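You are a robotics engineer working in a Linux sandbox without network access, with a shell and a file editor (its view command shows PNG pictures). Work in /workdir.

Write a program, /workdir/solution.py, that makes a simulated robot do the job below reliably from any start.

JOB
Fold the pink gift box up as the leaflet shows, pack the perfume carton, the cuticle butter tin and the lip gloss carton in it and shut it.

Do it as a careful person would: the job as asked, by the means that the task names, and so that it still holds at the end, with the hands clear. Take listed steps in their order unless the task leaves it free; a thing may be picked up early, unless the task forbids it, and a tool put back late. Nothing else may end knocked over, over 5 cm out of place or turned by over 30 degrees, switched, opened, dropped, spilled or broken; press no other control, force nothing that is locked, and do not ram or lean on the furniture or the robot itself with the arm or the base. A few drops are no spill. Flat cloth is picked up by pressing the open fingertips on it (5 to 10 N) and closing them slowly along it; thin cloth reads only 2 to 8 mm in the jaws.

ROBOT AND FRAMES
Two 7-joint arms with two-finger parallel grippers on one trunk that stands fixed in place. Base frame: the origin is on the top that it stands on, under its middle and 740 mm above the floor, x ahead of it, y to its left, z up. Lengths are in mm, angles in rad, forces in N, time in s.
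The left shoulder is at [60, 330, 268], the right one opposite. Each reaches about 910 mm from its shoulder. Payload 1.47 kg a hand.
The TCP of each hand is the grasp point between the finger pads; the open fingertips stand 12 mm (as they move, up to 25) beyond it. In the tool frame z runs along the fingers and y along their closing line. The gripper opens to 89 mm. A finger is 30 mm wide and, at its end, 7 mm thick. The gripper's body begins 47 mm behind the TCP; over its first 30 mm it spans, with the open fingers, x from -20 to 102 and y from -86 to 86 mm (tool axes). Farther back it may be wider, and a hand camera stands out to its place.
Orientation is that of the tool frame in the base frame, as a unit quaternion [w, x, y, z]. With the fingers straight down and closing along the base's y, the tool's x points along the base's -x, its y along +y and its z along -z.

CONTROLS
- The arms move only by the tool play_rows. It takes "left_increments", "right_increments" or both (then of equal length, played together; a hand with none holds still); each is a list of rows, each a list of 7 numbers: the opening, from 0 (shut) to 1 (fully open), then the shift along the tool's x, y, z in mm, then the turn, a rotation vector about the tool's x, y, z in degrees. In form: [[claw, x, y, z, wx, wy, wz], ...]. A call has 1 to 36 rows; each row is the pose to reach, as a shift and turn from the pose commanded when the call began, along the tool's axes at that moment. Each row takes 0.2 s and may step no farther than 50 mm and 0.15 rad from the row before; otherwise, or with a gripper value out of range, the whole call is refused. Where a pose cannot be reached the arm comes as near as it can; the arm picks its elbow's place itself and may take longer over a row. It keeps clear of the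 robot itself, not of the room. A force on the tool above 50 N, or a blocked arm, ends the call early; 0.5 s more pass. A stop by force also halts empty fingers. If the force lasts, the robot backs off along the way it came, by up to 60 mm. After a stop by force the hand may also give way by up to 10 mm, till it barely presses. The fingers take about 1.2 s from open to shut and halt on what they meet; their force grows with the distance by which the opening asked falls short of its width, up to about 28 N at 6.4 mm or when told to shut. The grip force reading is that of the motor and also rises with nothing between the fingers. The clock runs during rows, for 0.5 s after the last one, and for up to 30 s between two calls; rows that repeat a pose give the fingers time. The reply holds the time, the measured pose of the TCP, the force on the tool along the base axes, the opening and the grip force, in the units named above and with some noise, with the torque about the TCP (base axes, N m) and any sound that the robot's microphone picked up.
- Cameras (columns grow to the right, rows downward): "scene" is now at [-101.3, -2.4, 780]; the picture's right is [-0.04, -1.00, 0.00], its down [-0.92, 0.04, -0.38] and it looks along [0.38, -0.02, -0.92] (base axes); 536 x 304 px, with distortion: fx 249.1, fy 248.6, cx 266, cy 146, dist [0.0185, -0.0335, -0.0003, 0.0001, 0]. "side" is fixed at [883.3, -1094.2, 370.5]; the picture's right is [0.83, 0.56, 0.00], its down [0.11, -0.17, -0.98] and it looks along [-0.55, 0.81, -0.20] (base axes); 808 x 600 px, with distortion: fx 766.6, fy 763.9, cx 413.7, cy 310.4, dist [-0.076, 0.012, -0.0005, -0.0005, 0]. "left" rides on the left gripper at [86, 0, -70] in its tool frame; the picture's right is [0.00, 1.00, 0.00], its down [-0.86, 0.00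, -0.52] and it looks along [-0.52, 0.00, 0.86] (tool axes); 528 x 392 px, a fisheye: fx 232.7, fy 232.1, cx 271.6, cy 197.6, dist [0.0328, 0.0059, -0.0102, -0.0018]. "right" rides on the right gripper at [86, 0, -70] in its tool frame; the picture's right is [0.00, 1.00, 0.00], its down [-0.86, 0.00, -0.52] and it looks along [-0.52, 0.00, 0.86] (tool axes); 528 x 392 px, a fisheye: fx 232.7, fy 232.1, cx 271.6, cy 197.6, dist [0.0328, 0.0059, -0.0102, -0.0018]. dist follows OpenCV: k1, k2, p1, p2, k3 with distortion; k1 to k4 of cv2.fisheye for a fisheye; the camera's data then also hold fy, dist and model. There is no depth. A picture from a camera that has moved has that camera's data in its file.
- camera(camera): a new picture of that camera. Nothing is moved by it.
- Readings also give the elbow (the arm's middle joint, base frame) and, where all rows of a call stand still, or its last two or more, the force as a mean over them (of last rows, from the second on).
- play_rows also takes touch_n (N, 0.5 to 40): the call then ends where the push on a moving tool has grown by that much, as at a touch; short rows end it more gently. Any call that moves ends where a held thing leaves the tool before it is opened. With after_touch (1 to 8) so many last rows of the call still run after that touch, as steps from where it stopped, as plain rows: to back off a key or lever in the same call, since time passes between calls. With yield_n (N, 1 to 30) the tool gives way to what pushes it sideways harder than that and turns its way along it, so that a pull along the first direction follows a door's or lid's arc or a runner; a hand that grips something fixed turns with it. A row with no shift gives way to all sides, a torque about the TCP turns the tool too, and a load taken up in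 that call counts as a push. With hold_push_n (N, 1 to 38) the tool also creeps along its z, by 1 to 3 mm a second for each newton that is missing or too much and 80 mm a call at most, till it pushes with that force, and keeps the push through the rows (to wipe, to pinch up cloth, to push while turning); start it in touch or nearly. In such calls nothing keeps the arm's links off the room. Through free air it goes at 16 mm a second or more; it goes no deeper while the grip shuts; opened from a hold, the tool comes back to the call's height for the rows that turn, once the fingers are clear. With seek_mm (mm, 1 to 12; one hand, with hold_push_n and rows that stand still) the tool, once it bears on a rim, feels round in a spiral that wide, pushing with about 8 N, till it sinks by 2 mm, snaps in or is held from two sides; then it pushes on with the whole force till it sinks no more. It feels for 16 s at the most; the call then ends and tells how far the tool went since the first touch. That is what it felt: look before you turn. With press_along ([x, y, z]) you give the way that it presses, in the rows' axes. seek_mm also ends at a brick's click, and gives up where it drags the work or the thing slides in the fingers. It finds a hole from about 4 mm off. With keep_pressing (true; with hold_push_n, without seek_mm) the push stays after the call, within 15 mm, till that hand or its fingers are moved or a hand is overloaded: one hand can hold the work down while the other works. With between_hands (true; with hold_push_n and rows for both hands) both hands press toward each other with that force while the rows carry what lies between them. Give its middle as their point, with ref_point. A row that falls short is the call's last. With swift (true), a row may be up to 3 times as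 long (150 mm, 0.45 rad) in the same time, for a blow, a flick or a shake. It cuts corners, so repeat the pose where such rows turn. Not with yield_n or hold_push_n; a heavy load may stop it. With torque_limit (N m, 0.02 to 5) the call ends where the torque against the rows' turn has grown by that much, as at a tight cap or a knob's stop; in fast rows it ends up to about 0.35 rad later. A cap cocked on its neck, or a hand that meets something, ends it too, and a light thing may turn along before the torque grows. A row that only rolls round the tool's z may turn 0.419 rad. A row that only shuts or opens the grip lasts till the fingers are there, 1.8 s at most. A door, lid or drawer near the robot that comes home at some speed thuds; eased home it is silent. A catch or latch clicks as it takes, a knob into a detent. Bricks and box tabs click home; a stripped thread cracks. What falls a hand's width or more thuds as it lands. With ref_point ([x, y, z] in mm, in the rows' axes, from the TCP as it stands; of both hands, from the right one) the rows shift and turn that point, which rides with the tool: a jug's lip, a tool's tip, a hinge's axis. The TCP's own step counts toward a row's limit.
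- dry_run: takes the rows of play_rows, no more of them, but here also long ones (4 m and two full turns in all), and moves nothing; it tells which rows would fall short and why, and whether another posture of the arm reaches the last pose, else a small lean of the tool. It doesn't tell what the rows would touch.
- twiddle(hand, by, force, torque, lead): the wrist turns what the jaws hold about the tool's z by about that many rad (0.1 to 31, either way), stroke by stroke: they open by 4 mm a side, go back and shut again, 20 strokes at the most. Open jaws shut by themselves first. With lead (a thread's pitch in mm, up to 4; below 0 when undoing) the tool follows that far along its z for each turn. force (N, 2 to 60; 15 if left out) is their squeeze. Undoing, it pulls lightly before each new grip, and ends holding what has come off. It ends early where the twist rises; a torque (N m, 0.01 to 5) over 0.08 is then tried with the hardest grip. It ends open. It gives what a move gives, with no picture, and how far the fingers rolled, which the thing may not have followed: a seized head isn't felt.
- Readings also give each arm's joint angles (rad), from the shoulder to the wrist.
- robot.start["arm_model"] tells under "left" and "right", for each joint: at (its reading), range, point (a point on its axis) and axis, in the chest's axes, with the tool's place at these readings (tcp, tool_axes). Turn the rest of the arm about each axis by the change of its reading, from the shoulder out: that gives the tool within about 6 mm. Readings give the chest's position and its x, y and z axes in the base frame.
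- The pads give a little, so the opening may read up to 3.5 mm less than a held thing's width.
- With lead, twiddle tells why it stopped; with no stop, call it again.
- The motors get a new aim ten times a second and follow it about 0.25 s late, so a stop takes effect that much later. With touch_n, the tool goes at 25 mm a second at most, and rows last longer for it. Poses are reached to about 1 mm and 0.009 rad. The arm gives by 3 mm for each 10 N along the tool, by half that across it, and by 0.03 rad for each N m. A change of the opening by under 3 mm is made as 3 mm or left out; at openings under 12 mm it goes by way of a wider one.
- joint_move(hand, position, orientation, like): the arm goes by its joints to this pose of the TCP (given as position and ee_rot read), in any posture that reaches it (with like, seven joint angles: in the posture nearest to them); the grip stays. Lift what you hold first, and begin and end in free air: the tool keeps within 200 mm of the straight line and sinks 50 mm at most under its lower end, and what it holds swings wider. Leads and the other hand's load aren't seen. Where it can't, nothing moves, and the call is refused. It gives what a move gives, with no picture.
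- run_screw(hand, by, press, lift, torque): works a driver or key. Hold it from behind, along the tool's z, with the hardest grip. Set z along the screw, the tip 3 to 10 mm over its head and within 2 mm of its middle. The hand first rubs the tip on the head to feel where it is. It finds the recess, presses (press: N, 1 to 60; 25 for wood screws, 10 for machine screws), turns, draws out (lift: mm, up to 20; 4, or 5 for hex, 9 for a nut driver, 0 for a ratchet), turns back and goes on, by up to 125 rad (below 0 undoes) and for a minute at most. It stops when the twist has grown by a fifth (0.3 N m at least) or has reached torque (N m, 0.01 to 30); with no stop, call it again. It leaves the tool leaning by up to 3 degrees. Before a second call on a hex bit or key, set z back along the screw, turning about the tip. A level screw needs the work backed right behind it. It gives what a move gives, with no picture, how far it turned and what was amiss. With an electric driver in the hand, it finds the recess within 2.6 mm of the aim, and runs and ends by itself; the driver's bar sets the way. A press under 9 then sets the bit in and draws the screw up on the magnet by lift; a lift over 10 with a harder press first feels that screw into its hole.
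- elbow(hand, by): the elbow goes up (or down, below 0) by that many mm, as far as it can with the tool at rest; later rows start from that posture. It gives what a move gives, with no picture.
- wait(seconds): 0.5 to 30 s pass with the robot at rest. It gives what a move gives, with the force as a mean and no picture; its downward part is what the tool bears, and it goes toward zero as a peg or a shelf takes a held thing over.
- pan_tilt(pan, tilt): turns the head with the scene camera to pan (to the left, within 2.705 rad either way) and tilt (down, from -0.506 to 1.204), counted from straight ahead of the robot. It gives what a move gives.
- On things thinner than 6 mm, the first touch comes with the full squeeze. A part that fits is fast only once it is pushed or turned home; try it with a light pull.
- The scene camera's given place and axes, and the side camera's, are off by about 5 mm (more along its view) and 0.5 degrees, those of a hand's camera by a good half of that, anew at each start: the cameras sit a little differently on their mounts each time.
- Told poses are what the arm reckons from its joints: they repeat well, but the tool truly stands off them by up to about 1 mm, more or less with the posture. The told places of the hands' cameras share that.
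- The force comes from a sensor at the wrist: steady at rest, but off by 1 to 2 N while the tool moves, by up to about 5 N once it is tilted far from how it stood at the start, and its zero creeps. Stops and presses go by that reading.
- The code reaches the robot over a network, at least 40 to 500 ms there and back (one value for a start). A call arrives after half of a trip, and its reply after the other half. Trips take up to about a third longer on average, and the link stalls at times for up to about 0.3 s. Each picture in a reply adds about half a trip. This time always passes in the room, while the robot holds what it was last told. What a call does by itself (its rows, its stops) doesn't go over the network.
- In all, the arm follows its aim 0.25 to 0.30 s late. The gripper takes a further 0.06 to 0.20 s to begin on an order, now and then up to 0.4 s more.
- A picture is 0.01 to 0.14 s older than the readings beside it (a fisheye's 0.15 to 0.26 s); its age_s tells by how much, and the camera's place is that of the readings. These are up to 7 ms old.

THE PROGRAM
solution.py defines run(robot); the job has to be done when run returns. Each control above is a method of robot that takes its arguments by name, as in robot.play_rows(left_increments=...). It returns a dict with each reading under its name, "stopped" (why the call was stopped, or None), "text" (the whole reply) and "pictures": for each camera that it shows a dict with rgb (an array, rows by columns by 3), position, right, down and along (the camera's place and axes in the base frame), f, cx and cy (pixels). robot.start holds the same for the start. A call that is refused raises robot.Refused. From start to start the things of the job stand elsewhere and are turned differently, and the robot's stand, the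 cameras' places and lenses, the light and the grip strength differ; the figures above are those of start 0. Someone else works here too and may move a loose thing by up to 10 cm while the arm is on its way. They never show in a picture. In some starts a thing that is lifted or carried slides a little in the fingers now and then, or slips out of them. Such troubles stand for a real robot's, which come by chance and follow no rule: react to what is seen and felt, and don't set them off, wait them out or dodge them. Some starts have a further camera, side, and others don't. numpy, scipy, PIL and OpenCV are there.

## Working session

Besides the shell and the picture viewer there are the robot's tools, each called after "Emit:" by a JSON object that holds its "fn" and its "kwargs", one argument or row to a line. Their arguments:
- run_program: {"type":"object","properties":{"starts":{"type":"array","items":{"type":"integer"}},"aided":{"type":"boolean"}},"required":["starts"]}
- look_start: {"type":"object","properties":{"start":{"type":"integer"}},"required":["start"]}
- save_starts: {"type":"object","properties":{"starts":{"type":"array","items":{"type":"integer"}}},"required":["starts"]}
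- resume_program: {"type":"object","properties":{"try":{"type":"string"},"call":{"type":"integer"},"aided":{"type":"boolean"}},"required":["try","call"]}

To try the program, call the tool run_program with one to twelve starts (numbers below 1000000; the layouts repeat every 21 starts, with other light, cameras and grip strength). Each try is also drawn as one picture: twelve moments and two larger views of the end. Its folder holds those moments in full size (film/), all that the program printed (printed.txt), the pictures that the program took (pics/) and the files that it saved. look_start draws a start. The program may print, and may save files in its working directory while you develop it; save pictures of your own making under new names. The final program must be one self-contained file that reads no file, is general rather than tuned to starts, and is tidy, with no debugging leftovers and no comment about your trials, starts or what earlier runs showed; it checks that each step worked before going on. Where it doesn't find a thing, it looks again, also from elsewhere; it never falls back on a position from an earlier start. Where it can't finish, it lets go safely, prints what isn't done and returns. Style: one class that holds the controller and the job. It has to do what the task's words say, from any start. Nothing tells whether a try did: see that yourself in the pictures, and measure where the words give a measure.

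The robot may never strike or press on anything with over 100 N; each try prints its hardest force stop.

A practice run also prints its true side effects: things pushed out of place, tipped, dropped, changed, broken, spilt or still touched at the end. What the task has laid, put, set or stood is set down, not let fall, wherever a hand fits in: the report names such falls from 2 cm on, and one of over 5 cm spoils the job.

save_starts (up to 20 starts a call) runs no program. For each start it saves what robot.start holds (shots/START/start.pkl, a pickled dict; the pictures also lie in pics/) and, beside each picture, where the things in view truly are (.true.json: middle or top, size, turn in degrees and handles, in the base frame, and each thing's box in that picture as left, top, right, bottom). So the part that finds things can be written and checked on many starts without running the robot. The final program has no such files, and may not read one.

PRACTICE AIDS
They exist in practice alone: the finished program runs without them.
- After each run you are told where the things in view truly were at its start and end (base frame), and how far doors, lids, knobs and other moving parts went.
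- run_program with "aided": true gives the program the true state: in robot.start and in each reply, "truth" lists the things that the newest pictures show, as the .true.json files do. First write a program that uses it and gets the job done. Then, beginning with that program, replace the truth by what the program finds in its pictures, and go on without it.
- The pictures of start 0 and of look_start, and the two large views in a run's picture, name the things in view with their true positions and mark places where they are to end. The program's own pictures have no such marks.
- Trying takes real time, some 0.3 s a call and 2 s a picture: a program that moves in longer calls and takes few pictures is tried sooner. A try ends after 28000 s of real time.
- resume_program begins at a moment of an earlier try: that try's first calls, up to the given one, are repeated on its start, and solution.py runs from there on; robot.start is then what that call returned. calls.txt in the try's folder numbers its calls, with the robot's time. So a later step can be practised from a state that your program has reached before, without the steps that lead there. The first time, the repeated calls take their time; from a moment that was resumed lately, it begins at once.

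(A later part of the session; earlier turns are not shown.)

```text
truly, at the end (base frame, mm): pink gift box middle [301.0, -179.0, 2.0], turned 75.0 degrees; perfume carton middle [304.0, -122.0, 12.0], turned -16.0 degrees; pink gift box inside top [297.0, -178.0, 3.0], turned 75.0 degrees; cuticle butter tin middle [281.0, -176.0, 12.0], turned -27.0 degrees; lip gloss carton middle [283.0, -232.0, 12.0], turned -13.0 degrees; pink gift box back wall middle [250.0, -166.0, 33.0], turned to 91.2 degrees (shut 90.0, open 0.0); pink gift box lid middle [301.0, -179.0, 62.0], turned to 91.2 degrees (shut 90.0, open 0.0); pink gift box right wall top middle [324.0, -92.0, 64.0], turned to 91.8 degrees (shut 90.0, open 0.0); pink gift box right back ear middle [295.0, -85.0, 31.0], turned to 89.5 degrees (shut 90.0, open 0.0); pink gift box right lid wing middle [321.0, -99.0, 39.0], turned to 89.1 degrees (shut 90.0, open 0.0); pink gift box right inner wall middle [323.0, -96.0, 33.0], turned to 87.6 degrees (shut 90.0, open 0.0); pink gift box right outer wall middle [325.0, -89.0, 33.0], turned to 89.6 degrees (shut 90.0, open 0.0); pink gift box left wall top middle [279.0, -267.0, 64.0], turned to 92.0 degrees (shut 90.0, open 0.0); pink gift box left back ear middle [250.0, -259.0, 31.0], turned to 89.5 degrees (shut 90.0, open 0.0); pink gift box right front ear middle [354.0, -100.0, 32.0], turned to 89.5 degrees (shut 90.0, open 0.0); pink gift box left lid wing middle [280.0, -259.0, 39.0], turned to 89.0 degrees (shut 90.0, open 0.0)
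truly, parts that move: pink gift box right lid wing turns from 90 (shut) to 0 (open) degrees: 0 at the start, -3.3 to 151.3 on the way, 89.1 at the end; pink gift box tuck flap turns from 90 (shut) to 0 (open) degrees: -0 at the start, -0 to 142.2 on the way, 88.4 at the end; pink gift box lid turns from 90 (shut) to 0 (open) degrees: -0 at the start, -35.2 to 91.3 on the way, 91.2 at the end; pink gift box left lid wing turns from 90 (shut) to 0 (open) degrees: 0 at the start, 0 to 149.4 on the way, 89 at the end; pink gift box right back ear turns from 90 (shut) to 0 (open) degrees: 0 at the start, -1 to 138 on the way, 89.5 at the end; pink gift box back wall turns from 90 (shut) to 0 (open) degrees: -0 at the start, -0.1 to 138.5 on the way, 91.2 at the end; pink gift box left back ear turns from 90 (shut) to 0 (open) degrees: 0 at the start, -5.6 to 139.3 on the way, 89.5 at the end; pink gift box right outer wall turns from 90 (shut) to 0 (open) degrees: -0 at the start, -0 to 90.4 on the way, 89.6 at the end

start 122: the program ran to its end; ended at 2029 s after 834 calls; force stops 0; side effects: none; picture: runs/087_start122/film.png
truly, at the start (base frame, mm): pink gift box middle [142.0, 83.0, 2.0], turned 111.0 degrees; perfume carton middle [75.0, 504.0, 13.0], turned 83.0 degrees; pink gift box inside top [138.0, 82.0, 3.0], turned 111.0 degrees; cuticle butter tin middle [154.0, 495.0, 13.0], turned 83.0 degrees; lip gloss carton middle [5.0, 513.0, 13.0], turned 83.0 degrees; pink gift box left front ear middle [261.0, 7.0, 2.0], turned to -0.0 degrees (shut 90.0, open 0.0); present tray middle [85.0, 503.0, 5.0], turned 83.0 degrees; pink gift box front wall middle [221.0, 114.0, 2.0], turned to 0.0 degrees (shut 90.0, open 0.0);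 pink gift box left outer wall middle [186.0, -34.0, 2.0], turned to -0.0 degrees (shut 90.0, open 0.0); pink gift box left wall top middle [198.0, -66.0, 2.0], turned to 0.0 degrees (shut 90.0, open 0.0); pink gift box left inner wall middle [211.0, -98.0, 2.0], turned to 0.0 degrees (shut 90.0, open 0.0); pink gift box right front ear middle [180.0, 220.0, 2.0], turned to -0.0 degrees (shut 90.0, open 0.0); pink gift box left back ear middle [103.0, -53.0, 2.0], turned to 0.0 degrees (shut 90.0, open 0.0); pink gift box right outer wall middle [97.0, 200.0, 2.0], turned to -0.0 degrees (shut 90.0, open 0.0); pink gift box back wall middle [62.0, 53.0, 2.0], turned to -0.0 degrees (shut 90.0, open 0.0); pink gift box right wall top middle [85.0, 233.0, 2.0], turned to 0.0 degrees (shut 90.0, open 0.0)
truly, at the end (base frame, mm): pink gift box middle [179.0, 61.0, 2.0], turned -150.0 degrees; perfume carton middle [227.0, 75.0, 12.0], turned 120.0 degrees; pink gift box inside top [181.0, 57.0, 3.0], turned -150.0 degrees; cuticle butter tin middle [186.0, 40.0, 12.0], turned -174.0 degrees; lip gloss carton middle [131.0, 30.0, 12.0], turned 119.0 degrees; pink gift box left wall top middle [257.0, 106.0, 64.0], turned to 91.6 degrees (shut 90.0, open 0.0); pink gift box lid middle [179.0, 60.0, 63.0], turned to 91.0 degrees (shut 90.0, open 0.0); pink gift box left lid wing middle [251.0, 101.0, 39.0], turned to 89.0 degrees (shut 90.0, open 0.0); pink gift box left front ear middle [242.0, 132.0, 32.0], turned to 89.5 degrees (shut 90.0, open 0.0); pink gift box left inner wall middle [254.0, 104.0, 33.0], turned to 87.8 degrees (shut 90.0, open 0.0); pink gift box left outer wall middle [260.0, 107.0, 33.0], turned to 89.6 degrees (shut 90.0, open 0.0); pink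 gift box tuck flap middle [154.0, 105.0, 33.0], turned to 88.6 degrees (shut 90.0, open 0.0); pink gift box front wall middle [152.0, 108.0, 33.0], turned to 89.3 degrees (shut 90.0, open 0.0); pink gift box left back ear middle [272.0, 80.0, 31.0], turned to 89.5 degrees (shut 90.0, open 0.0); pink gift box back wall middle [206.0, 14.0, 33.0], turned to 91.1 degrees (shut 90.0, open 0.0); pink gift box right wall top middle [101.0, 15.0, 64.0], turned to 93.6 degrees (shut 90.0, open 0.0)
truly, parts that move: pink gift box left front ear turns from 90 (shut) to 0 (open) degrees: -0 at the start, -16.9 to 140.8 on the way, 89.5 at the end; pink gift box front wall turns from 90 (shut) to 0 (open) degrees: 0 at the start, 0 to 142.5 on the way, 89.3 at the end; pink gift box left outer wall turns from 90 (shut) to 0 (open) degrees: -0 at the start, -0 to 90.4 on the way, 89.6 at the end; pink gift box left wall top turns from 90 (shut) to 0 (open) degrees: 0 at the start, 0 to 96.8 on the way, 91.6 at the end; pink gift box left inner wall turns from 90 (shut) to 0 (open) degrees: 0 at the start, 0 to 108.3 on the way, 87.8 at the end; pink gift box right front ear turns from 90 (shut) to 0 (open) degrees: -0 at the start, -16.9 to 139.2 on the way, 89.5 at the end; pink gift box left back ear turns from 90 (shut) to 0 (open) degrees: 0 at the start, -0.9 to 140.3 on the way, 89.5 at the end; pink gift box right outer wall turns from 90 (shut) to 0 (open) degrees: -0 at the start, -0 to 90.4 on the way, 89.6 at the end

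start 116: the program ran to its end; ended at 2207 s after 862 calls; force stops 0; side effects: none; picture: runs/087_start116/film.png
truly, at the start (base frame, mm): pink gift box middle [103.0, -153.0, 2.0], turned -92.0 degrees; perfume carton middle [155.0, -503.0, 13.0], turned 95.0 degrees; pink gift box inside top [107.0, -153.0, 3.0], turned -92.0 degrees; cuticle butter tin middle [235.0, -496.0, 13.0], turned 95.0 degrees; lip gloss carton middle [85.0, -510.0, 13.0], turned 95.0 degrees; gift box leaflet middle [486.0, -153.0, 133.0], turned -90.0 degrees; present tray middle [165.0, -502.0, 5.0], turned 95.0 degrees; pink gift box tuck flap middle [352.0, -162.0, 2.0], turned to -0.0 degrees (shut 90.0, open 0.0); pink gift box left lid wing middle [276.0, -54.0, 2.0], turned to 0.0 degrees (shut 90.0, open 0.0); pink gift box lid middle [272.0, -159.0, 2.0], turned to -0.0 degrees (shut 90.0, open 0.0); pink gift box right inner wall middle [95.0, -347.0, 2.0], turned to 0.0 degrees (shut 90.0, open 0.0); pink gift box left back ear middle [191.0, -42.0, 2.0], turned to 0.0 degrees (shut 90.0, open 0.0); pink gift box right wall top middle [97.0, -312.0, 2.0], turned to 0.0 degrees (shut 90.0, open 0.0); pink gift box back wall middle [188.0, -156.0, 2.0], turned to -0.0 degrees (shut 90.0, open 0.0); pink gift box right lid wing middle [268.0, -264.0, 2.0], turned to 0.0 degrees (shut 90.0, open 0.0); pink gift box right outer wall middle [98.0, -277.0, 2.0], turned to -0.0 degrees (shut 90.0, open 0.0)
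truly, at the end (base frame, mm): pink gift box middle [302.0, -196.0, 2.0], turned 91.0 degrees; perfume carton middle [293.0, -139.0, 12.0], turned 179.0 degrees; pink gift box inside top [298.0, -196.0, 3.0], turned 91.0 degrees; lip gloss carton middle [298.0, -249.0, 12.0], turned -178.0 degrees; pink gift box left wall top middle [303.0, -287.0, 64.0], turned to 91.6 degrees (shut 90.0, open 0.0); pink gift box left lid wing middle [302.0, -279.0, 39.0], turned to 89.0 degrees (shut 90.0, open 0.0); pink gift box left outer wall middle [303.0, -290.0, 33.0], turned to 89.6 degrees (shut 90.0, open 0.0); pink gift box left inner wall middle [303.0, -283.0, 33.0], turned to 87.7 degrees (shut 90.0, open 0.0); pink gift box left back ear middle [273.0, -287.0, 31.0], turned to 89.5 degrees (shut 90.0, open 0.0); pink gift box lid middle [302.0, -196.0, 62.0], turned to 91.2 degrees (shut 90.0, open 0.0); gift box leaflet middle [488.0, -150.0, 133.0], turned -90.0 degrees; pink gift box front wall middle [356.0, -196.0, 33.0], turned to 89.2 degrees (shut 90.0, open 0.0); pink gift box tuck flap middle [353.0, -196.0, 32.0], turned to 88.4 degrees (shut 90.0, open 0.0); pink gift box back wall middle [249.0, -197.0, 33.0], turned to 91.2 degrees (shut 90.0, open 0.0); pink gift box right wall top middle [301.0, -106.0, 64.0], turned to 94.2 degrees (shut 90.0, open 0.0); pink gift box right lid wing middle [300.0, -114.0, 39.0], turned to 89.0 degrees (shut 90.0, open 0.0)
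truly, parts that move: pink gift box tuck flap turns from 90 (shut) to 0 (open) degrees: -0 at the start, -0 to 138 on the way, 88.4 at the end; pink gift box left lid wing turns from 90 (shut) to 0 (open) degrees: 0 at the start, -0.4 to 150.9 on the way, 89 at the end; pink gift box lid turns from 90 (shut) to 0 (open) degrees: -0 at the start, -35.2 to 91.3 on the way, 91.2 at the end; pink gift box right inner wall turns from 90 (shut) to 0 (open) degrees: 0 at the start, 0 to 110 on the way, 85.1 at the end; pink gift box left back ear turns from 90 (shut) to 0 (open) degrees: 0 at the start, -3.5 to 138.9 on the way, 89.5 at the end; pink gift box right wall top turns from 90 (shut) to 0 (open) degrees: 0 at the start, 0 to 95.3 on the way, 94.2 at the end; pink gift box back wall turns from 90 (shut) to 0 (open) degrees: -0 at the start, -0.1 to 137.1 on the way, 91.2 at the end; pink gift box right lid wing turns from 90 (shut) to 0 (open) degrees: 0 at the start, -6.9 to 149.2 on the way, 89 at the end

start 110: the program ran to its end; ended at 1854 s after 788 calls; force stops 0; side effects: none; picture: runs/087_start110/film.png
truly, at the start (base frame, mm): pink gift box middle [210.0, -188.0, 2.0], turned 116.0 degrees; perfume carton middle [174.0, 188.0, 13.0], turned -98.0 degrees; pink gift box inside top [207.0, -190.0, 3.0], turned 116.0 degrees; cuticle butter tin middle [95.0, 199.0, 13.0], turned -98.0 degrees; lip gloss carton middle [243.0, 179.0, 13.0], turned -98.0 degrees; pink gift box left front ear middle [336.0, -253.0, 2.0], turned to -0.0 degrees (shut 90.0, open 0.0); pink gift box front wall middle [287.0, -150.0, 2.0], turned to 0.0 degrees (shut 90.0, open 0.0); pink gift box left outer wall middle [266.0, -300.0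, 2.0], turned to -0.0 degrees (shut 90.0, open 0.0); pink gift box left wall top middle [281.0, -331.0, 2.0], turned to 0.0 degrees (shut 90.0, open 0.0); pink gift box left inner wall middle [296.0, -362.0, 2.0], turned to 0.0 degrees (shut 90.0, open 0.0); pink gift box right front ear middle [235.0, -49.0, 2.0], turned to -0.0 degrees (shut 90.0, open 0.0); present tray middle [164.0, 190.0, 5.0], turned -98.0 degrees; pink gift box left back ear middle [185.0, -327.0, 2.0], turned to 0.0 degrees (shut 90.0, open 0.0); pink gift box right outer wall middle [155.0, -76.0, 2.0], turned to -0.0 degrees (shut 90.0, open 0.0); pink gift box back wall middle [133.0, -226.0, 2.0], turned to -0.0 degrees (shut 90.0, open 0.0); pink gift box right wall top middle [139.0, -45.0, 2.0], turned to 0.0 degrees (shut 90.0, open 0.0)
truly, at the end (base frame, mm): pink gift box middle [302.0, -186.0, 2.0], turned 91.0 degrees; perfume carton middle [291.0, -240.0, 12.0], turned 1.0 degrees; pink gift box inside top [298.0, -186.0, 3.0], turned 91.0 degrees; cuticle butter tin middle [279.0, -180.0, 12.0], turned -52.0 degrees; lip gloss carton middle [299.0, -130.0, 12.0], turned -4.0 degrees; pink gift box right wall top middle [301.0, -95.0, 64.0], turned to 94.1 degrees (shut 90.0, open 0.0); pink gift box right back ear middle [271.0, -96.0, 31.0], turned to 89.5 degrees (shut 90.0, open 0.0); pink gift box back wall middle [249.0, -186.0, 33.0], turned to 91.2 degrees (shut 90.0, open 0.0); pink gift box lid middle [302.0, -186.0, 62.0], turned to 91.2 degrees (shut 90.0, open 0.0); pink gift box right lid wing middle [300.0, -103.0, 39.0], turned to 89.0 degrees (shut 90.0, open 0.0); pink gift box right inner wall middle [301.0, -99.0, 33.0], turned to 85.2 degrees (shut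 90.0, open 0.0); pink gift box right outer wall middle [301.0, -92.0, 33.0], turned to 89.6 degrees (shut 90.0, open 0.0); pink gift box right front ear middle [332.0, -95.0, 32.0], turned to 89.5 degrees (shut 90.0, open 0.0); pink gift box left wall top middle [303.0, -276.0, 64.0], turned to 91.8 degrees (shut 90.0, open 0.0); pink gift box tuck flap middle [353.0, -185.0, 32.0], turned to 88.4 degrees (shut 90.0, open 0.0); pink gift box left back ear middle [274.0, -276.0, 31.0], turned to 89.5 degrees (shut 90.0, open 0.0)
truly, parts that move: pink gift box left front ear turns from 90 (shut) to 0 (open) degrees: -0 at the start, -7.9 to 142.2 on the way, 89.5 at the end; pink gift box front wall turns from 90 (shut) to 0 (open) degrees: 0 at the start, 0 to 138.7 on the way, 89.2 at the end; pink gift box left outer wall turns from 90 (shut) to 0 (open) degrees: -0 at the start, -0 to 90.4 on the way, 89.6 at the end; pink gift box left wall top turns from 90 (shut) to 0 (open) degrees: 0 at the start, -1.1 to 94.8 on the way, 91.8 at the end; pink gift box left inner wall turns from 90 (shut) to 0 (open) degrees: 0 at the start, 0 to 109.8 on the way, 87.5 at the end; pink gift box right front ear turns from 90 (shut) to 0 (open) degrees: -0 at the start, -7.9 to 139.4 on the way, 89.5 at the end; pink gift box left back ear turns from 90 (shut) to 0 (open) degrees: 0 at the start, -8.8 to 141.6 on the way, 89.5 at the end; pink gift box right outer wall turns from 90 (shut) to 0 (open) degrees: -0 at the start, -0 to 90.4 on the way, 89.6 at the end
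```

```bash
cd /workdir; for r in runs/087_*; do echo "== $r"; grep -E "\*" $r/full.txt | grep -vE "survey|confirm" | cut -c1-230; done
```

```text
== runs/087_start110
#268 [908/64]* look 1 0.76 [ 280. -241.   90.] err u+3.9 v+1.2 y+0.4 fe+=82+3
#390 [1291/77]*   ! heard: click, click
#417 [1358/82]* look 1 0.81 [ 261. -160.  180.] err u-0.6 v-3.6 y+0.4 
#530 [1654/95]*   ! heard: click, click
#633 [1871/113]* look 1 0.69 [ 281. -103.   90.] err u+3.5 v-0.1 y+0.2 t+=95-3
#666 [1962/119]* look 1 0.72 [259. -41.   0.] err u+2.5 v+4.1 y+0.1 t+=95-3
#727 [2157/127]* look 2 0.69 [ 300. -281.   91.] err u+3.5 v+0.6 y+1.8 lid=-18-2 tuck=86+2 w-=90+2
#776 [2272/135]* look 3 0.71 [ 302. -186.   91.] err u+3.2 v+0.1 y-0.9 lid=75+0 tuck=101-4 w+=89+0 w-=90+2
#788 [2297/138]* look 2 0.85 [ 302. -186.   91.] err u+2.8 v+0.6 y+0.0 lid=91-1 tuck=88+8
#788 [2297/138]* PRINT The box is folded, packed and shut.
== runs/087_start115
#320 [1110/71]* look 1 0.91 [240. -81. 150.] err u+3.0 v-2.1 y+0.1 fe+=80+3
#460 [1559/88]*   ! heard: click, click
#522 [1733/99]* look 1 0.85 [160. 181.  15.] err u-4.6 v+0.8 y-0.1 fe+=80+3 w-=0+3
#549 [1819/101]* look 3 0.83 [160. 181.  15.] err u-2.0 v+0.1 y-0.2 lid=-18-3 fe+=80+3 o+=0+3 i+=28-11 w-=0+3
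#562 [1860/104]* look 1 0.80 [141.  21.  75.] err u-0.5 v+2.6 y-0.5 o+=0+3 i+=28-11 w-=0+3
#588 [1949/105]*   ! heard: click, click
#840 [2721/154]* look 3 0.68 [281. -82. 135.] err u+0.1 v-0.5 y+0.5 back=91-3 lid=76+1 tuck=101-11 w+=89+1 i-=89-3 w-=91+3
#852 [2766/156]* PRINT The box is folded, packed and shut.
== runs/087_start116
#42 [131/12]*  leaflet 0.63 3 [ 391.1 -153.8  269.8] [ 389.5 -153.   270. ] 0
#67 [220/15]*  leaflet 0.60 3 [ 398.2 -497.9  270.2] [ 398.5 -497.   270. ] 0
#89 [300/28]* look 1 0.82 [318. 120. 106.] err u-3.3 v-0.3 y-0.0 
#429 [1508/110]*   ! heard: click, click
#542 [1826/133]* look 1 0.80 [ 300. -201.   60.] err u+1.5 v-3.3 y+0.6 lid=-18-3 fe+=84+3 t+=6-3
#569 [1923/133]*   ! heard: click, click
#576 [1935/134]* look 1 0.80 [ 300. -199.   61.] err u+2.1 v-3.5 y+0.5 lid=-18-2 t+=95-3
#673 [2147/158]* look 1 0.67 [ 300. -120.   90.] err u-3.2 v-3.3 y-0.3 t+=95-3
#707 [2248/167]* look 1 0.62 [300. -60.   0.] err u+4.5 v+3.3 y+0.1 t+=94-3
#731 [2314/170]* look 2 0.70 [300. -56.   0.] err u+3.3 v+1.1 y+0.2 lid=-18+2 tuck=82-3 w+=88+4
#742 [2351/176]* look 1 0.63 [ 300. -263.   90.] err u+1.2 v-3.0 y+0.2 tuck=82-3 w+=88+4
#838 [2623/191]*  leaflet 0.52 3 [ 399.5 -496.7  269.7] [ 398.5 -497.   270. ] 0
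#862 [2701/193]*  leaflet 0.68 3 [ 391.7 -149.   269.8] [ 391.5 -150.   270. ] 0
#862 [2701/193]* PRINT The box is folded, packed and shut.
== runs/087_start118
#59 [205/19]* look 1 0.88 [ 125. -123.  146.] err u-1.8 v+2.5 y-0.6 
#207 [752/56]* look 1 0.83 [200. -59. -15.] err u-0.4 v-4.0 y+0.7 w+=1+3
#411 [1471/82]*   ! heard: click, click
#537 [1807/99]*   ! heard: click, click
#688 [2232/119]* look 1 0.60 [ 201. -101.  135.] err u-0.8 v+4.0 y-0.6 i-=89-3
#721 [2338/125]* look 2 0.60 [ 200. -100. -165.] err u+2.1 v+3.7 y+0.7 i-=89-3
#784 [2515/134]* PRINT The box is folded, packed and shut.
== runs/087_start120
#352 [1296/72]*   ! heard: click, click
#394 [1415/80]* look 2 0.85 [261. -98.  75.] err u-2.5 v+2.6 y-0.4 lid=-18-5 tuck=20+5 fe+=83+4
#473 [1646/89]*   ! heard: click, click
#725 [2367/134]* PRINT The box is folded, packed and shut.
== runs/087_start121
#48 [155/10]*  leaflet 0.81 3 [ 377.  -257.4  263.2] [ 377.2 -256.2  263. ] 0
#67 [222/12]*  leaflet 0.60 3 [ 392.2 -504.5  269.5] [ 391.5 -504.   270. ] 0
#437 [1571/105]*   ! heard: click, click
#506 [1766/121]* look 1 0.79 [ 419.  -39. -165.] err u-3.0 v+1.8 y-0.7 tuck=20+4 fe+=81+3 w-=0+3
#579 [1999/128]*   ! heard: click, click
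#689 [2301/157]* look 1 0.67 [299. -61.   0.] err u+2.1 v-3.0 y+0.3 lid=-18-4 w-=0+3
#715 [2385/162]* look 2 0.70 [299. -64.   0.] err u+3.1 v+0.0 y+0.6 lid=-18-1 tuck=85-1 w+=89+3 w-=0+3
#728 [2436/167]* look 1 0.62 [ 299. -262.   90.] err u-0.6 v-3.1 y-0.2 w+=89+3
#818 [2725/183]*  leaflet 0.49 3 [ 393.  -503.7  269.4] [ 391.5 -504.   270. ] 0
#830 [2785/185]* look 1 0.75 [ 301. -179.   75.] err u-3.3 v-0.3 y+0.3 tuck=88+5
#840 [2810/186]*  leaflet 0.82 3 [ 380.8 -257.1  262.9] [ 380.2 -257.2  263. ] 0
#840 [2810/186]* PRINT The box is folded, packed and shut.
== runs/087_start122
#445 [1430/81]*   ! heard: click, click
#582 [1820/99]*   ! heard: click, click
#680 [2006/112]* look 1 0.52 [240.  77.  90.] err u+1.4 v+3.0 y-2.2 
#696 [2076/115]* look 2 0.62 [237.  78.  88.] err u+3.8 v-1.1 y+0.4 lid=-18-3 tuck=85+2
#834 [2472/139]* PRINT The box is folded, packed and shut.
== runs/087_start123
#47 [135/9]*  leaflet 0.50 3 [ 337.1 -169.3  278.8] [ 338.7 -169.1  279. ] 0
#73 [220/12]*  leaflet 0.70 3 [ 351.  -549.7  269.8] [ 350.5 -548.   270. ] 0
#168 [620/51]* route right inf
#168 [620/51]* PRINT Trying again to bend the tuck flap: there is no free way for the right hand
#205 [761/71]* route right inf
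#205 [761/71]* PRINT Trying again to fold the back wall up: there is no free way for the right hand
#249 [942/87]* route left 5.9
#250 [952/87]*   ! left hand out of reach, approached as far as the arm can: row 32 (row 32: the arm is stretched; short by 15.0 mm and 0.122 rad)
#250 [952/87]* PRINT Trying again to turn a front ear in: the left hand fell short
#453 [1533/126]* look 1 0.85 [ 300. -160.   75.] err u+0.4 v-3.0 y-0.7 lid=0+3 fe+=82+4 be-=81+4 o-=0+4 i-=28-6
#489 [1668/127]*   ! heard: click, click
#505 [1704/130]* look 3 0.74 [ 306. -164.   75.] err u-4.3 v+1.8 y-0.1 lid=-0-0 fe+=82+4 be+=81-4
#538 [1790/139]* look 2 0.70 [ 379. -154.   90.] err u-5.5 v+0.8 y-0.7 lid=-18-3 tuck=19+3 fe+=82+4 be+=80-4
#595 [1955/149]* look 1 0.89 [ 260. -320.   75.] err u-3.7 v+0.6 y-0.8 lid=-17-4 fe+=82+4 be+=80-3 o+=0+3 t+=7-4
#625 [2042/150]*   ! heard: click, click
#650 [2097/156]* look 2 0.72 [ 260. -240.   90.] err u-3.3 v+0.9 y-0.7 i+=89-3
#697 [2217/162]*  sight lip  right 1.04 0.91 1 [  9.6 -29.1  -1. ] [-261.  102.   13.] (-161, 0)
#707 [2237/162]* PRINT Trying again to pack the lip gloss carton: the lip gloss carton does not go into the box
#720 [2262/163]*  sight lip  right 1.08 0.93 1 [  9.6 -28.1   0. ] [-261.2  102.6   13. ] (-163, 0)
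#739 [2304/169]*  sight lip  right 1.04 0.93 1 [  9.6 -30.1   0. ] [-208.7  284.5   13. ] (168, 0)
#789 [2456/187]* look 2 0.53 [ 296. -221.  148.] err u-2.3 v+3.4 y-0.5 lid=-18+0 tuck=85-1 i+=89-3
#801 [2509/192]* look 1 0.77 [242. -80. -15.] err u-4.5 v+1.7 y+0.0 i+=89-3
#825 [2607/198]*   ! left hand out of reach, approached as far as the arm can: row 15 (row 15: the arm would meet the other arm; short by 25.0 mm and 0.105 rad)
#825 [2607/198]* PRINT Trying again to fold a wing of the lid: the left hand fell short
#827 [2609/198]*   ! left hand out of reach, approached as far as the arm can: row 1 (row 1: the arm would meet the other arm; short by 6.0 mm and 0.0 rad)
#867 [2793/207]* look 2 0.72 [ 258. -279.   90.] err u-3.6 v+2.6 y-0.7 lid=-18+1 tuck=84-5 i+=89-3 w-=90+4
#925 [2949/222]* look 3 0.74 [ 193.  -99. -164.] err u-0.7 v+1.2 y-0.6 lid=76-3 tuck=100-11 i+=89-3 w+=90+0 w-=90+4
#945 [2981/224]*  leaflet 0.47 3 [ 350.3 -547.3  269.6] [ 350.5 -548.   270. ] 0
#969 [3049/227]*  leaflet 0.55 3 [ 340.3 -169.9  278.6] [ 339.4 -167.4  278. ] 0
#969 [3049/227]* PRINT The box is folded, packed and shut.
== runs/087_start125
#436 [1375/93]* PRINT Trying again to bend a side flap: stopped in row 6 (right hand): the force on the tool passed its limit at 50 N (the readings are from after the stop); the commanded pose is now the measured one
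#526 [1650/104]*   ! heard: click, click
#667 [2040/122]*   ! heard: click, click
#728 [2174/129]*  sight lip  left 0.99 0.97 1 [-1.7 32.2  1. ] [391.2 162.8  13. ] (-160, 0)
#738 [2192/130]* PRINT Trying again to pack the lip gloss carton: the lip gloss carton does not go into the box
#787 [2280/135]* look 1 0.69 [237. 182.  91.] err u-0.3 v-3.1 y+0.8 
#877 [2581/155]* look 1 0.69 [200.  18. 165.] err u-2.5 v+3.5 y+0.3 w+=88+3
#899 [2695/158]* look 2 0.68 [200.  14. 166.] err u-2.3 v+2.7 y-0.6 lid=-17-0 tuck=83-1 w+=88+3 w-=87+4
#962 [2850/170]* PRINT The box is folded, packed and shut.
== runs/087_start66
#49 [150/12]*  leaflet 0.64 3 [ 386.8 -171.4  271.1] [ 385.5 -170.7  271. ] 0
#71 [223/14]*  leaflet 0.58 3 [ 397.  -500.3  269.7] [ 395.5 -501.   270. ] 0
#285 [1025/88]* look 1 0.65 [ 459. -141.  165.] err u+1.2 v-3.9 y+0.5 w-=0+3
#483 [1599/117]*   ! heard: click, click
#529 [1737/125]* look 3 0.66 [ 327.  -69. -137.] err u-3.0 v+2.7 y-0.1 lid=-18+3 tuck=20+11 be+=78-4 w+=-4+3
#541 [1771/130]* look 1 0.75 [ 418.  -40. -165.] err u-3.6 v+2.0 y+0.3 lid=-18+3 tuck=20+11 be+=78-4 w+=-4+3
#571 [1870/133]* look 3 0.67 [ 419.  -41. -165.] err u-1.2 v+0.0 y+0.2 tuck=21+11 be+=78-4 i+=25-2 w+=-4+3
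#586 [1910/137]* look 1 0.69 [ 302. -199.   60.] err u+2.3 v-2.7 y+0.8 lid=-18-3 tuck=21+9 be+=78-4 w+=-4+3
#615 [1990/137]*   ! heard: click, click
#622 [2000/138]* look 1 0.70 [ 302. -197.   61.] err u+3.0 v-3.3 y+1.0 lid=-18-5 tuck=21+8 w+=-4+3
#643 [2050/139]* look 1 0.62 [ 302. -197.   61.] err u+2.6 v-1.3 y+1.0 lid=-18-5 tuck=21+8 w+=-4+3
#664 [2104/141]* look 1 0.65 [ 302. -197.   61.] err u-0.9 v-1.3 y-0.1 lid=-18-5 tuck=21+8 w+=-4+3
#683 [2146/142]* look 1 0.69 [ 300. -196.   60.] err u-0.5 v-0.8 y-0.5 lid=-17-5 tuck=21+8 w+=-4+3
#699 [2201/157]* look 1 0.61 [ 340. -159.   90.] err u-2.0 v-3.5 y-0.3 lid=-17-5 tuck=21+8 w+=-4+3
#728 [2295/167]* look 1 0.72 [298. -60.   0.] err u+2.3 v-3.3 y+0.1 w+=-4+3
#762 [2417/174]* look 1 0.66 [ 320. -261.   90.] err u+0.3 v-4.8 y-0.1 
#865 [2740/192]*  leaflet 0.45 3 [ 396.  -501.2  269.9] [ 395.5 -501.   270. ] 0
#881 [2799/195]* look 2 0.59 [ 302. -200.   91.] err u+4.3 v-1.4 y+0.5 back=91-3 tuck=88+5
#890 [2813/196]*  leaflet 0.67 3 [ 387.9 -169.2  271.2] [ 386.5 -168.7  271. ] 0
#890 [2813/196]* PRINT The box is folded, packed and shut.
== runs/087_start72
#293 [987/63]* look 1 0.81 [280. 119. 105.] err u-1.3 v-2.8 y-0.4 
#390 [1304/74]*   ! heard: click, click
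#420 [1387/77]* look 2 0.76 [307. 101. 105.] err u-3.5 v+0.4 y+0.3 lid=-18+1 tuck=19-3
#487 [1587/85]*   ! heard: click, click
#513 [1643/87]* look 1 0.67 [242.   2.  75.] err u-3.2 v-1.1 y-0.5 lid=-18-3 t+=95-3
#536 [1686/90]* PRINT Stopped: the perfume carton cannot be found. Not done: pack the presents, shut the box, tidy up.
== runs/087_start86
#89 [219/18]*  leaflet 0.68 3 [ 392.9 -145.7  266.1] [ 395.7 -145.3  266. ] 0
#112 [293/20]*  leaflet 0.60 3 [ 391.6 -498.4  269.7] [ 392.5 -498.3  269. ] 0
#293 [967/81]* look 1 0.76 [ 421. -100. -165.] err u+2.3 v+2.9 y+0.4 back=76+4 tuck=25-5 w+=0-3 w-=0-3
#512 [1621/116]*   ! heard: click, click
#544 [1709/121]* look 2 0.77 [ 320. -102.   73.] err u-1.2 v+2.5 y-0.2 lid=-18-1 tuck=19+9 w+=0-3
#557 [1741/125]* look 1 0.88 [ 301. -139.   60.] err u-1.8 v-0.1 y-0.1 tuck=19+9 w+=0-3
#584 [1810/130]* look 4 0.88 [ 301. -139.   60.] err u-1.2 v+0.0 y-0.6 tuck=19+8 i+=27-6 w+=0-3
#597 [1840/134]* look 1 0.81 [ 321. -119.   45.] err u-3.0 v-0.7 y+0.2 tuck=19+8 i+=27-6 w+=0-3
#627 [1937/134]*   ! heard: click, click
#749 [2218/161]* look 1 0.73 [301. -60.   0.] err u-0.3 v-3.3 y-0.1 lid=-18-3 w+=0-3
#877 [2590/185]*  leaflet 0.37 3 [ 393.2 -496.4  269.2] [ 392.5 -498.3  269. ] 0
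#896 [2651/188]*  leaflet 0.70 3 [ 394.4 -146.   266.2] [ 396.7 -146.3  266. ] 0
#896 [2651/188]* PRINT The box is folded, packed and shut.
```

```bash
cd /workdir; show(){ echo "== $1"; awk -F'[# ]' -v b=$2 -v c=$3 '$2>=b && $2<=c' runs/087_start$1/full.txt | grep -v " view " | cut -c1-220; }; show 72 494 540; show 125 420 440; show 125 925 970
```

```text
== 72
#495 [1606/86]  sight perf left 1.08 1.00 1 [ 0.3  0.4 -0.5] [ 226.5 -211.6   13. ] (-145, 0)
#495 [1606/86]  sight cuti left 1.26 1.00 1 [ 1.3 -0.6  0. ] [ 180.  -146.4   13. ] (-145, 0)
#495 [1606/86]  sight lip  left 0.00 0.00 0 [-11.7  21.4  -2. ] [ 267.7 -268.9   13. ] (-145, 0)
#495 [1606/86] STEP pack the perfume carton
#495 [1606/86] 0.1 right [243.2  -0.5  75.3] (12, 1, {'left': np.float64(0.2131817862014035), 'right': np.float64(0.12)})
#497 [1610/87] square left [ 0.  -0.4  0.   2.5 -0.2  1.1  0.2] [0.112, -0.398, -0.103, 2.456, -0.045, 1.086, 0.045] | t-=91 back=89 | l[1. 0. 0.] r[ 1. -1. -1.] [242.   2.  75.]
#501 [1617/87]  sight perf right 1.06 1.00 1 [ 0.3  1.4 -0.5] [ 226.5 -211.6   13. ] (-145, 0)
#505 [1623/87] grip 35.8 [ 0.   0.  -1.4] |  | l[ 1.  0. -0.] r[ 1. -1. -1.] [242.   2.  75.]
#508 [1631/87]  confirm right 0.79 112 err u-1.1 v-1.1 y+0.0 lid=-18-3 t+=95-3
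#510 [1638/87] down [-44.1   4.9  35.6] 35.8 |  | l[ 1.  0. -0.] r[ 1. -0. -0.] [242.   2.  75.]
#513 [1643/87]* look 1 0.67 [242.   2.  75.] err u-3.2 v-1.1 y-0.5 lid=-18-3 t+=95-3
#514 [1644/88]  sight perf right 0.59 0.69 0 [-125.7 -213.9   -3. ] [-51.3   5.9  12. ] (-90, 0)
#514 [1644/88]  sight cuti right 0.00 0.00 0 [-340.7  -29.9    0. ] [ 180.  -146.4   13. ] (-145, 0)
#514 [1644/88]  sight lip  right 0.00 0.00 0 [-502.7  -91.9  -80. ] [ 267.7 -268.9   13. ] (-145, 0)
#516 [1648/88]  sight perf right 0.98 1.00 0 [0.3 0.1 0. ] [-51.3   5.9  12. ] (-90, 0)
#516 [1648/88]  sight cuti right 1.31 1.00 1 [-1.7  1.1  0. ] [ 180.  -146.4   13. ] (-145, 0)
#516 [1648/88]  sight lip  right 0.00 0.00 0 [-343.5 -264.2   58. ] [ 267.7 -268.9   13. ] (-145, 0)
#519 [1653/88]  sight perf right 0.19 0.24 0 [358.3  99.4  57. ] [-51.3   5.9  12. ] (-90, 0)
#519 [1653/88]  sight cuti right 0.00 0.00 0 [ 0.3 -0.6  0. ] [ 180.  -146.4   13. ] (-145, 0)
#519 [1653/88]  sight lip  right 1.24 1.00 1 [-0.7 -0.6  1. ] [ 267.7 -268.9   13. ] (-145, 0)
#521 [1657/89]  sight perf right 0.94 1.00 0 [ 1.2 -0.3  0. ] [-51.3   5.9  12. ] (-90, 0)
#521 [1657/89]  sight cuti right 0.62 0.74 0 [-171.9 -209.9    0. ] [ 180.  -146.4   13. ] (-145, 0)
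#521 [1657/89]  sight lip  right 0.00 0.00 0 [-346.8 -279.3   58. ] [ 267.7 -268.9   13. ] (-145, 0)
#523 [1662/89]  sight perf right 0.66 0.52 0 [349.7  13.  -25.5] [-51.3   5.9  12. ] (-90, 0)
#523 [1662/89]  sight cuti right 0.00 0.00 0 [-170.3 -265.     0. ] [ 180.  -146.4   13. ] (-145, 0)
#523 [1662/89]  sight lip  right 0.00 0.00 0 [-290.3 -279.   -68. ] [ 267.7 -268.9   13. ] (-145, 0)
#526 [1667/89]  sight perf right 0.65 0.68 0 [-125.3 -240.   -45. ] [-51.3   5.9  12. ] (-90, 0)
#526 [1667/89]  sight cuti right 0.00 0.00 0 [-230.4 -181.3    0. ] [ 180.  -146.4   13. ] (-145, 0)
#526 [1667/90]  sight lip  right 0.00 0.00 0 [-282.3 -532.    -2. ] [ 267.7 -268.9   13. ] (-145, 0)
#529 [1673/90]  sight perf left 0.92 0.87 0 [-179.3  274.   -34.5] [-51.3   5.9  12. ] (-90, 0)
#529 [1673/90]  sight cuti left 0.00 0.00 0 [-66.3 225.    0. ] [ 180.  -146.4   13. ] (-145, 0)
#529 [1673/90]  sight lip  left 0.79 1.00 0 [-557.3   82.    35.5] [ 267.7 -268.9   13. ] (-145, 0)
#532 [1677/90]  sight perf right 0.75 0.59 0 [ 450.7 -141.   -22.5] [-51.3   5.9  12. ] (-90, 0)
#532 [1677/90]  sight cuti right 0.00 0.00 0 [  -7.3 -476.     0. ] [ 180.  -146.4   13. ] (-145, 0)
#532 [1677/90]  sight lip  right 0.00 0.00 0 [-121.3 -526.   -44. ] [ 267.7 -268.9   13. ] (-145, 0)
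#536 [1686/90]  sight perf left 0.91 0.84 0 [209.7 173.  -88.5] [-51.3   5.9  12. ] (-90, 0)
#536 [1686/90]  sight cuti left 1.00 1.00 1 [2.7 2.  0. ] [ 180.  -146.4   13. ] (-145, 0)
#536 [1686/90]  sight lip  left 0.00 0.00 0 [1.7 4.  4. ] [ 267.7 -268.9   13. ] (-145, 0)
#536 [1686/90]* PRINT Stopped: the perfume carton cannot be found. Not done: pack the presents, shut the box, tidy up.
== 125
#425 [1347/93] look 1 0.93 [240. 181.  90.] err u-1.1 v-0.6 y+0.5 tuck=25-5 fe+=82+3 fe-=81+4
#425 [1347/93] 0.8 right [240.6 179.9  90.5] None
#427 [1352/93] square left [ 0.3 -0.7  0.   2.9  0.4  1.   1.6] [0.18, -0.709, 0.14, 2.927, 0.227, 0.911, 1.724] | back=71 | l[-0. -0.  0.] r[ 0. -0. -0.] [240. 181.  90.]
#428 [1353/93]  confirm left 0.83 56 err u-0.1 v-0.9 y+0.4 tuck=25-5 fe+=82+3 fe-=81+4
#433 [1369/93] square right [ 1.  -0.2  0.   2.7  0.2  0.6  2.3] [0.853, -0.19, 0.086, 2.74, 0.031, 0.592, 2.475] | front=90 | l[-0. -0.  0.] r[ 0. -0. -0.] [240. 182.  90.]
#436 [1375/93]   ! stopped in row 6 (right hand): the force on the tool passed its limit at 50 N (the readings are from after the stop); the commanded pose is now the me
#436 [1375/93]* PRINT Trying again to bend a side flap: stopped in row 6 (right hand): the force on the tool passed its limit at 50 N (the readings are from after the stop); the commanded pose is now the measured one
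== 125
#925 [2770/163] shut 18 0.9 | lid=14 | l[ 1.  1. 19.] r[-1.  0.  0.] [ 178.   59. -150.]
#926 [2771/163] shut 30 1.1 | lid=25 | l[ 1.  1. 19.] r[-0.  1.  1.] [ 178.   59. -150.]
#927 [2773/163] shut 36 1.3 | lid=31 | l[ 2.  1. 19.] r[-1.  0.  2.] [ 178.   59. -150.]
#928 [2776/163] shut 42 1.4 | tuck=96 lid=37 | l[ 1.  1. 19.] r[-1. -1.  4.] [ 178.   59. -150.]
#929 [2778/163] shut 46 1.0 | tuck=106 lid=41 | l[ 1.  1. 19.] r[-1. -1.  3.] [ 178.   59. -150.]
#930 [2781/163] shut 50 1.3 | tuck=112 lid=46 | l[ 1.  1. 19.] r[-1. -2.  4.] [ 178.   59. -150.]
#931 [2783/163] shut 54 1.3 | tuck=113 w-=88 lid=49 | l[ 1.  1. 19.] r[-1. -2.  4.] [ 178.   59. -150.]
#932 [2784/163] shut 58 2.2 | tuck=116 lid=52 | l[ 1.  0. 19.] r[-1. -2.  4.] [ 178.   59. -150.]
#933 [2786/163] shut 62 2.4 | lid=57 | l[ 1.  1. 19.] r[-1. -2.  4.] [ 178.   59. -150.]
#934 [2787/163] shut 66 2.8 | tuck=114 lid=61 | l[ 0.  1. 18.] r[-1. -2.  5.] [ 178.   59. -150.]
#935 [2790/163] shut 71 0.5 | tuck=105 lid=68 | l[ 0.  0. 19.] r[-1.  0.  1.] [ 178.   59. -150.]
#936 [2792/163] shut 76 0.9 | tuck=103 lid=73 w+=89 | l[ 0.  0. 19.] r[-1.  1.  2.] [ 177.   59. -150.]
#937 [2794/163] shut 83 0.3 | tuck=98 lid=81 | l[ 0.  1. 18.] r[-1. -0.  1.] [ 177.   59. -150.]
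#938 [2796/163] shut 91 0.8 | w-=89 tuck=91 lid=89 | l[ 1.  2. 19.] r[-2. -1.  2.] [ 177.   60. -150.]
#940 [2804/163] released |  | l[ 1.  1. 19.] r[-1. -1. -0.] [ 177.   60. -150.]
#949 [2825/165] square left [ 0.7 -0.9  0.   2.7  0.6  1.4  1.4] [0.51, -0.855, 0.225, 2.752, 0.367, 1.227, 1.576] | back=91 | l[0. 0. 0.] r[-1. -1. -0.] [ 177.   60. -150.]
#952 [2831/168] look 3 0.85 [ 177.   60. -150.] err u-1.0 v+0.9 y-0.2 lid=89+0 tuck=91-4 w+=89+1 w-=89+2
#952 [2831/168] STEP press the lid home
#952 [2831/168] 0.0 left [178.3  59.7 209.8] None
#954 [2834/168] square left [ 1.2 -0.7  0.   2.9  0.4  1.   1.4] [0.99, -0.682, 0.194, 2.869, 0.152, 0.951, 1.574] |  | l[ 0. -0.  0.] r[-1. -1.  0.] [ 177.   60. -150.]
#955 [2835/168]  confirm left 0.91 50 err u-0.6 v+0.6 y-0.2 tuck=91-4
#957 [2840/168] pressed 61.32486757270877 | lid=92 tuck=88 | l[-0. -2. 11.] r[-1. -1. -0.] [ 177.   60. -150.]
#962 [2850/170] look 2 0.80 [ 177.   60. -150.] err u-0.6 v+1.5 y+0.0 lid=88-0 tuck=91-4
#962 [2850/170]* PRINT The box is folded, packed and shut.
```

```bash
cd /workdir; show(){ echo "== $1"; awk -F'[# ]' -v b=$2 -v c=$3 '$2>=b && $2<=c' runs/087_start$1/full.txt | grep -v " view " | cut -c1-200; }; show 125 715 790 | grep -E "sight|grip|down|PRINT|STEP"; show 123 680 775 | grep -E "sight|grip|down|PRINT|STEP"; ls runs/087_start72/pics | tail -22 | head -60 | grep png
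```

```text
#720 [2162/128] down [ 3.  15.4 36.6] 46.9 |  | l[ 0.  0. -0.] r[ 1. -0.  0.] [219.  78.  75.]
#724 [2168/129]  sight perf left 0.00 0.00 0 [-5.7  2.1  3. ] [-49.4   6.4  12. ] (90, 0)
#724 [2168/129]  sight cuti left 1.26 1.00 1 [ 2.3 -0.9 -0. ] [ 4.  23.8 12. ] (139, 0)
#724 [2168/129]  sight lip  left 0.00 0.00 0 [-109.7 -457.9  -89. ] [391.2 162.8  13. ] (-160, 0)
#724 [2168/129] STEP pack the lip gloss carton
#728 [2174/129]*  sight lip  left 0.99 0.97 1 [-1.7 32.2  1. ] [391.2 162.8  13. ] (-160, 0)
#732 [2179/129] grip 19.9 [ 0.   0.  -0.9] |  | l[-0.  0. -0.] r[ 1. -0.  0.] [219.  78.  75.]
#738 [2192/130]* PRINT Trying again to pack the lip gloss carton: the lip gloss carton does not go into the box
#744 [2204/130] down [431.5 173.3  37.8] 19.9 |  | l[-0. -0. -0.] r[ 1. -0. -0.] [215.  77.  73.]
#753 [2216/131]  sight perf left 0.00 0.00 0 [184.3 547.2  43. ] [-47.9   6.3  12. ] (91, 0)
#753 [2216/131]  sight cuti left 0.00 0.00 0 [105.3 246.2  -0. ] [ 5.3 23.6 12. ] (139, 0)
#753 [2216/131]  sight lip  left 1.19 1.00 1 [ 1.3 -1.8  0. ] [388.  170.9  13. ] (-157, 0)
#753 [2216/131] STEP pack the lip gloss carton
#771 [2249/134]  sight lip  left 1.22 1.00 1 [0.3 0.2 0. ] [317.  76.  13.] (-174, 0)
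#775 [2255/134] grip 19.9 [ 0.   0.  -1.1] |  | l[ 0. -0.  0.] r[ 1. -0.  0.] [241. 181.  90.]
#782 [2272/135] down [47.1 -0.1 35.7] 19.9 |  | l[0. 0. 0.] r[ 1.  0. -0.] [237. 182.  91.]
#788 [2282/136]  sight perf left 1.34 1.00 1 [ 0.7  0.6 -0.5] [-48.9   5.9  12. ] (91, 0)
#788 [2282/136]  sight cuti left 1.27 1.00 1 [ 0.7 -0.4 -0. ] [ 4.4 22.9 12. ] (139, 0)
#788 [2282/136]  sight lip  left 0.00 0.00 0 [ 1.3 -0.3  0.5] [53.1  4.1 12. ] (87, 0)
#681 [2183/160] grip 46.8 [ 0.   0.  -2.7] |  | l[-0.  1. -0.] r[-2. -3.  0.] [ 260. -240.   90.]
#689 [2205/160] down [-3.  13.6 31.6] 46.4 |  | l[-0.  1.  0.] r[-1. -3.  0.] [ 260. -240.   90.]
#693 [2211/161]  sight perf right 0.00 0.00 0 [-3.4 -0.5 -3. ] [52. 10. 12.] (-93, 0)
#693 [2211/161]  sight cuti right 1.29 1.00 1 [ 0.6 -0.5  0. ] [-6. 24. 12.] (-132, 0)
#693 [2211/161]  sight lip  right 0.00 0.00 0 [19.6 36.5 -7. ] [-261.  102.   13.] (-161, 0)
#693 [2211/161] STEP pack the lip gloss carton
#697 [2217/162]*  sight lip  right 1.04 0.91 1 [  9.6 -29.1  -1. ] [-261.  102.   13.] (-161, 0)
#701 [2223/162] grip 20.0 [ 0.   0.  -0.6] |  | l[-0.  1.  0.] r[-1. -2.  0.] [ 260. -240.   90.]
#707 [2237/162]* PRINT Trying again to pack the lip gloss carton: the lip gloss carton does not go into the box
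#712 [2250/162] down [-298.6   87.8   37.2] 20.0 |  | l[-0.  1.  0.] r[-1. -2.  0.] [ 256. -239.   91.]
#720 [2261/163]  sight perf right 0.83 0.61 0 [ 108.6 -325.1   77. ] [52.2 10.1 12. ] (-93, 0)
#720 [2262/163]  sight cuti right 0.00 0.00 0 [-203.4  -84.1    0. ] [-5.6 23.1 12. ] (-132, 0)
#720 [2262/163]*  sight lip  right 1.08 0.93 1 [  9.6 -28.1   0. ] [-261.2  102.6   13. ] (-163, 0)
#720 [2262/163] STEP pack the lip gloss carton
#739 [2304/169]*  sight lip  right 1.04 0.93 1 [  9.6 -30.1   0. ] [-208.7  284.5   13. ] (168, 0)
#743 [2309/169] grip 20.0 [ 0.   0.  -0.7] |  | l[ 0.  1. -0.] r[-2. -1.  0.] [ 300. -179.  120.]
#751 [2335/169] down [-46.4  -4.8  57.1] 20.0 |  | l[ 0.  1. -0.] r[-1. -0.  1.] [ 270. -202.  129.]
#756 [2343/170]  sight perf right 0.00 0.00 0 [-2.7 -2.7  5. ] [53.  10.3 12. ] (-93, 0)
#756 [2343/170]  sight cuti right 0.00 0.00 0 [2.3 2.3 0. ] [-5.6 22.9 12. ] (-131, 0)
#756 [2343/171]  sight lip  right 1.19 1.00 1 [-0.5 -0.1 -0.5] [-50.7   3.4  12. ] (-104, 0)
#757 [2344/171]  sight perf right 0.00 0.00 0 [-2.4 -4.4  5. ] [53.  10.3 12. ] (-93, 0)
#757 [2344/171]  sight cuti right 0.00 0.00 0 [2.6 0.6 0. ] [-5.6 22.9 12. ] (-131, 0)
#757 [2344/171]  sight lip  right 0.00 0.00 0 [-4.5  2.7  4. ] [-50.7   3.4  12. ] (-104, 0)
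#759 [2348/171]  sight perf right 1.15 1.00 1 [-0.4 -0.4  0.5] [53.  10.3 12. ] (-93, 0)
#759 [2348/171]  sight cuti right 1.24 1.00 1 [-1.4 -1.4  0. ] [-5.6 22.9 12. ] (-131, 0)
#759 [2348/172]  sight lip  right 1.03 1.00 1 [-1.4 -1.2 -0.5] [-50.7   3.4  12. ] (-104, 0)
#759 [2348/172] STEP fold the tuck flap
560_right.png
565_right.png
566_right.png
568_right.png
572_right.png
574_right.png
576_right.png
579_right.png
582_left.png
585_right.png
589_left.png
```

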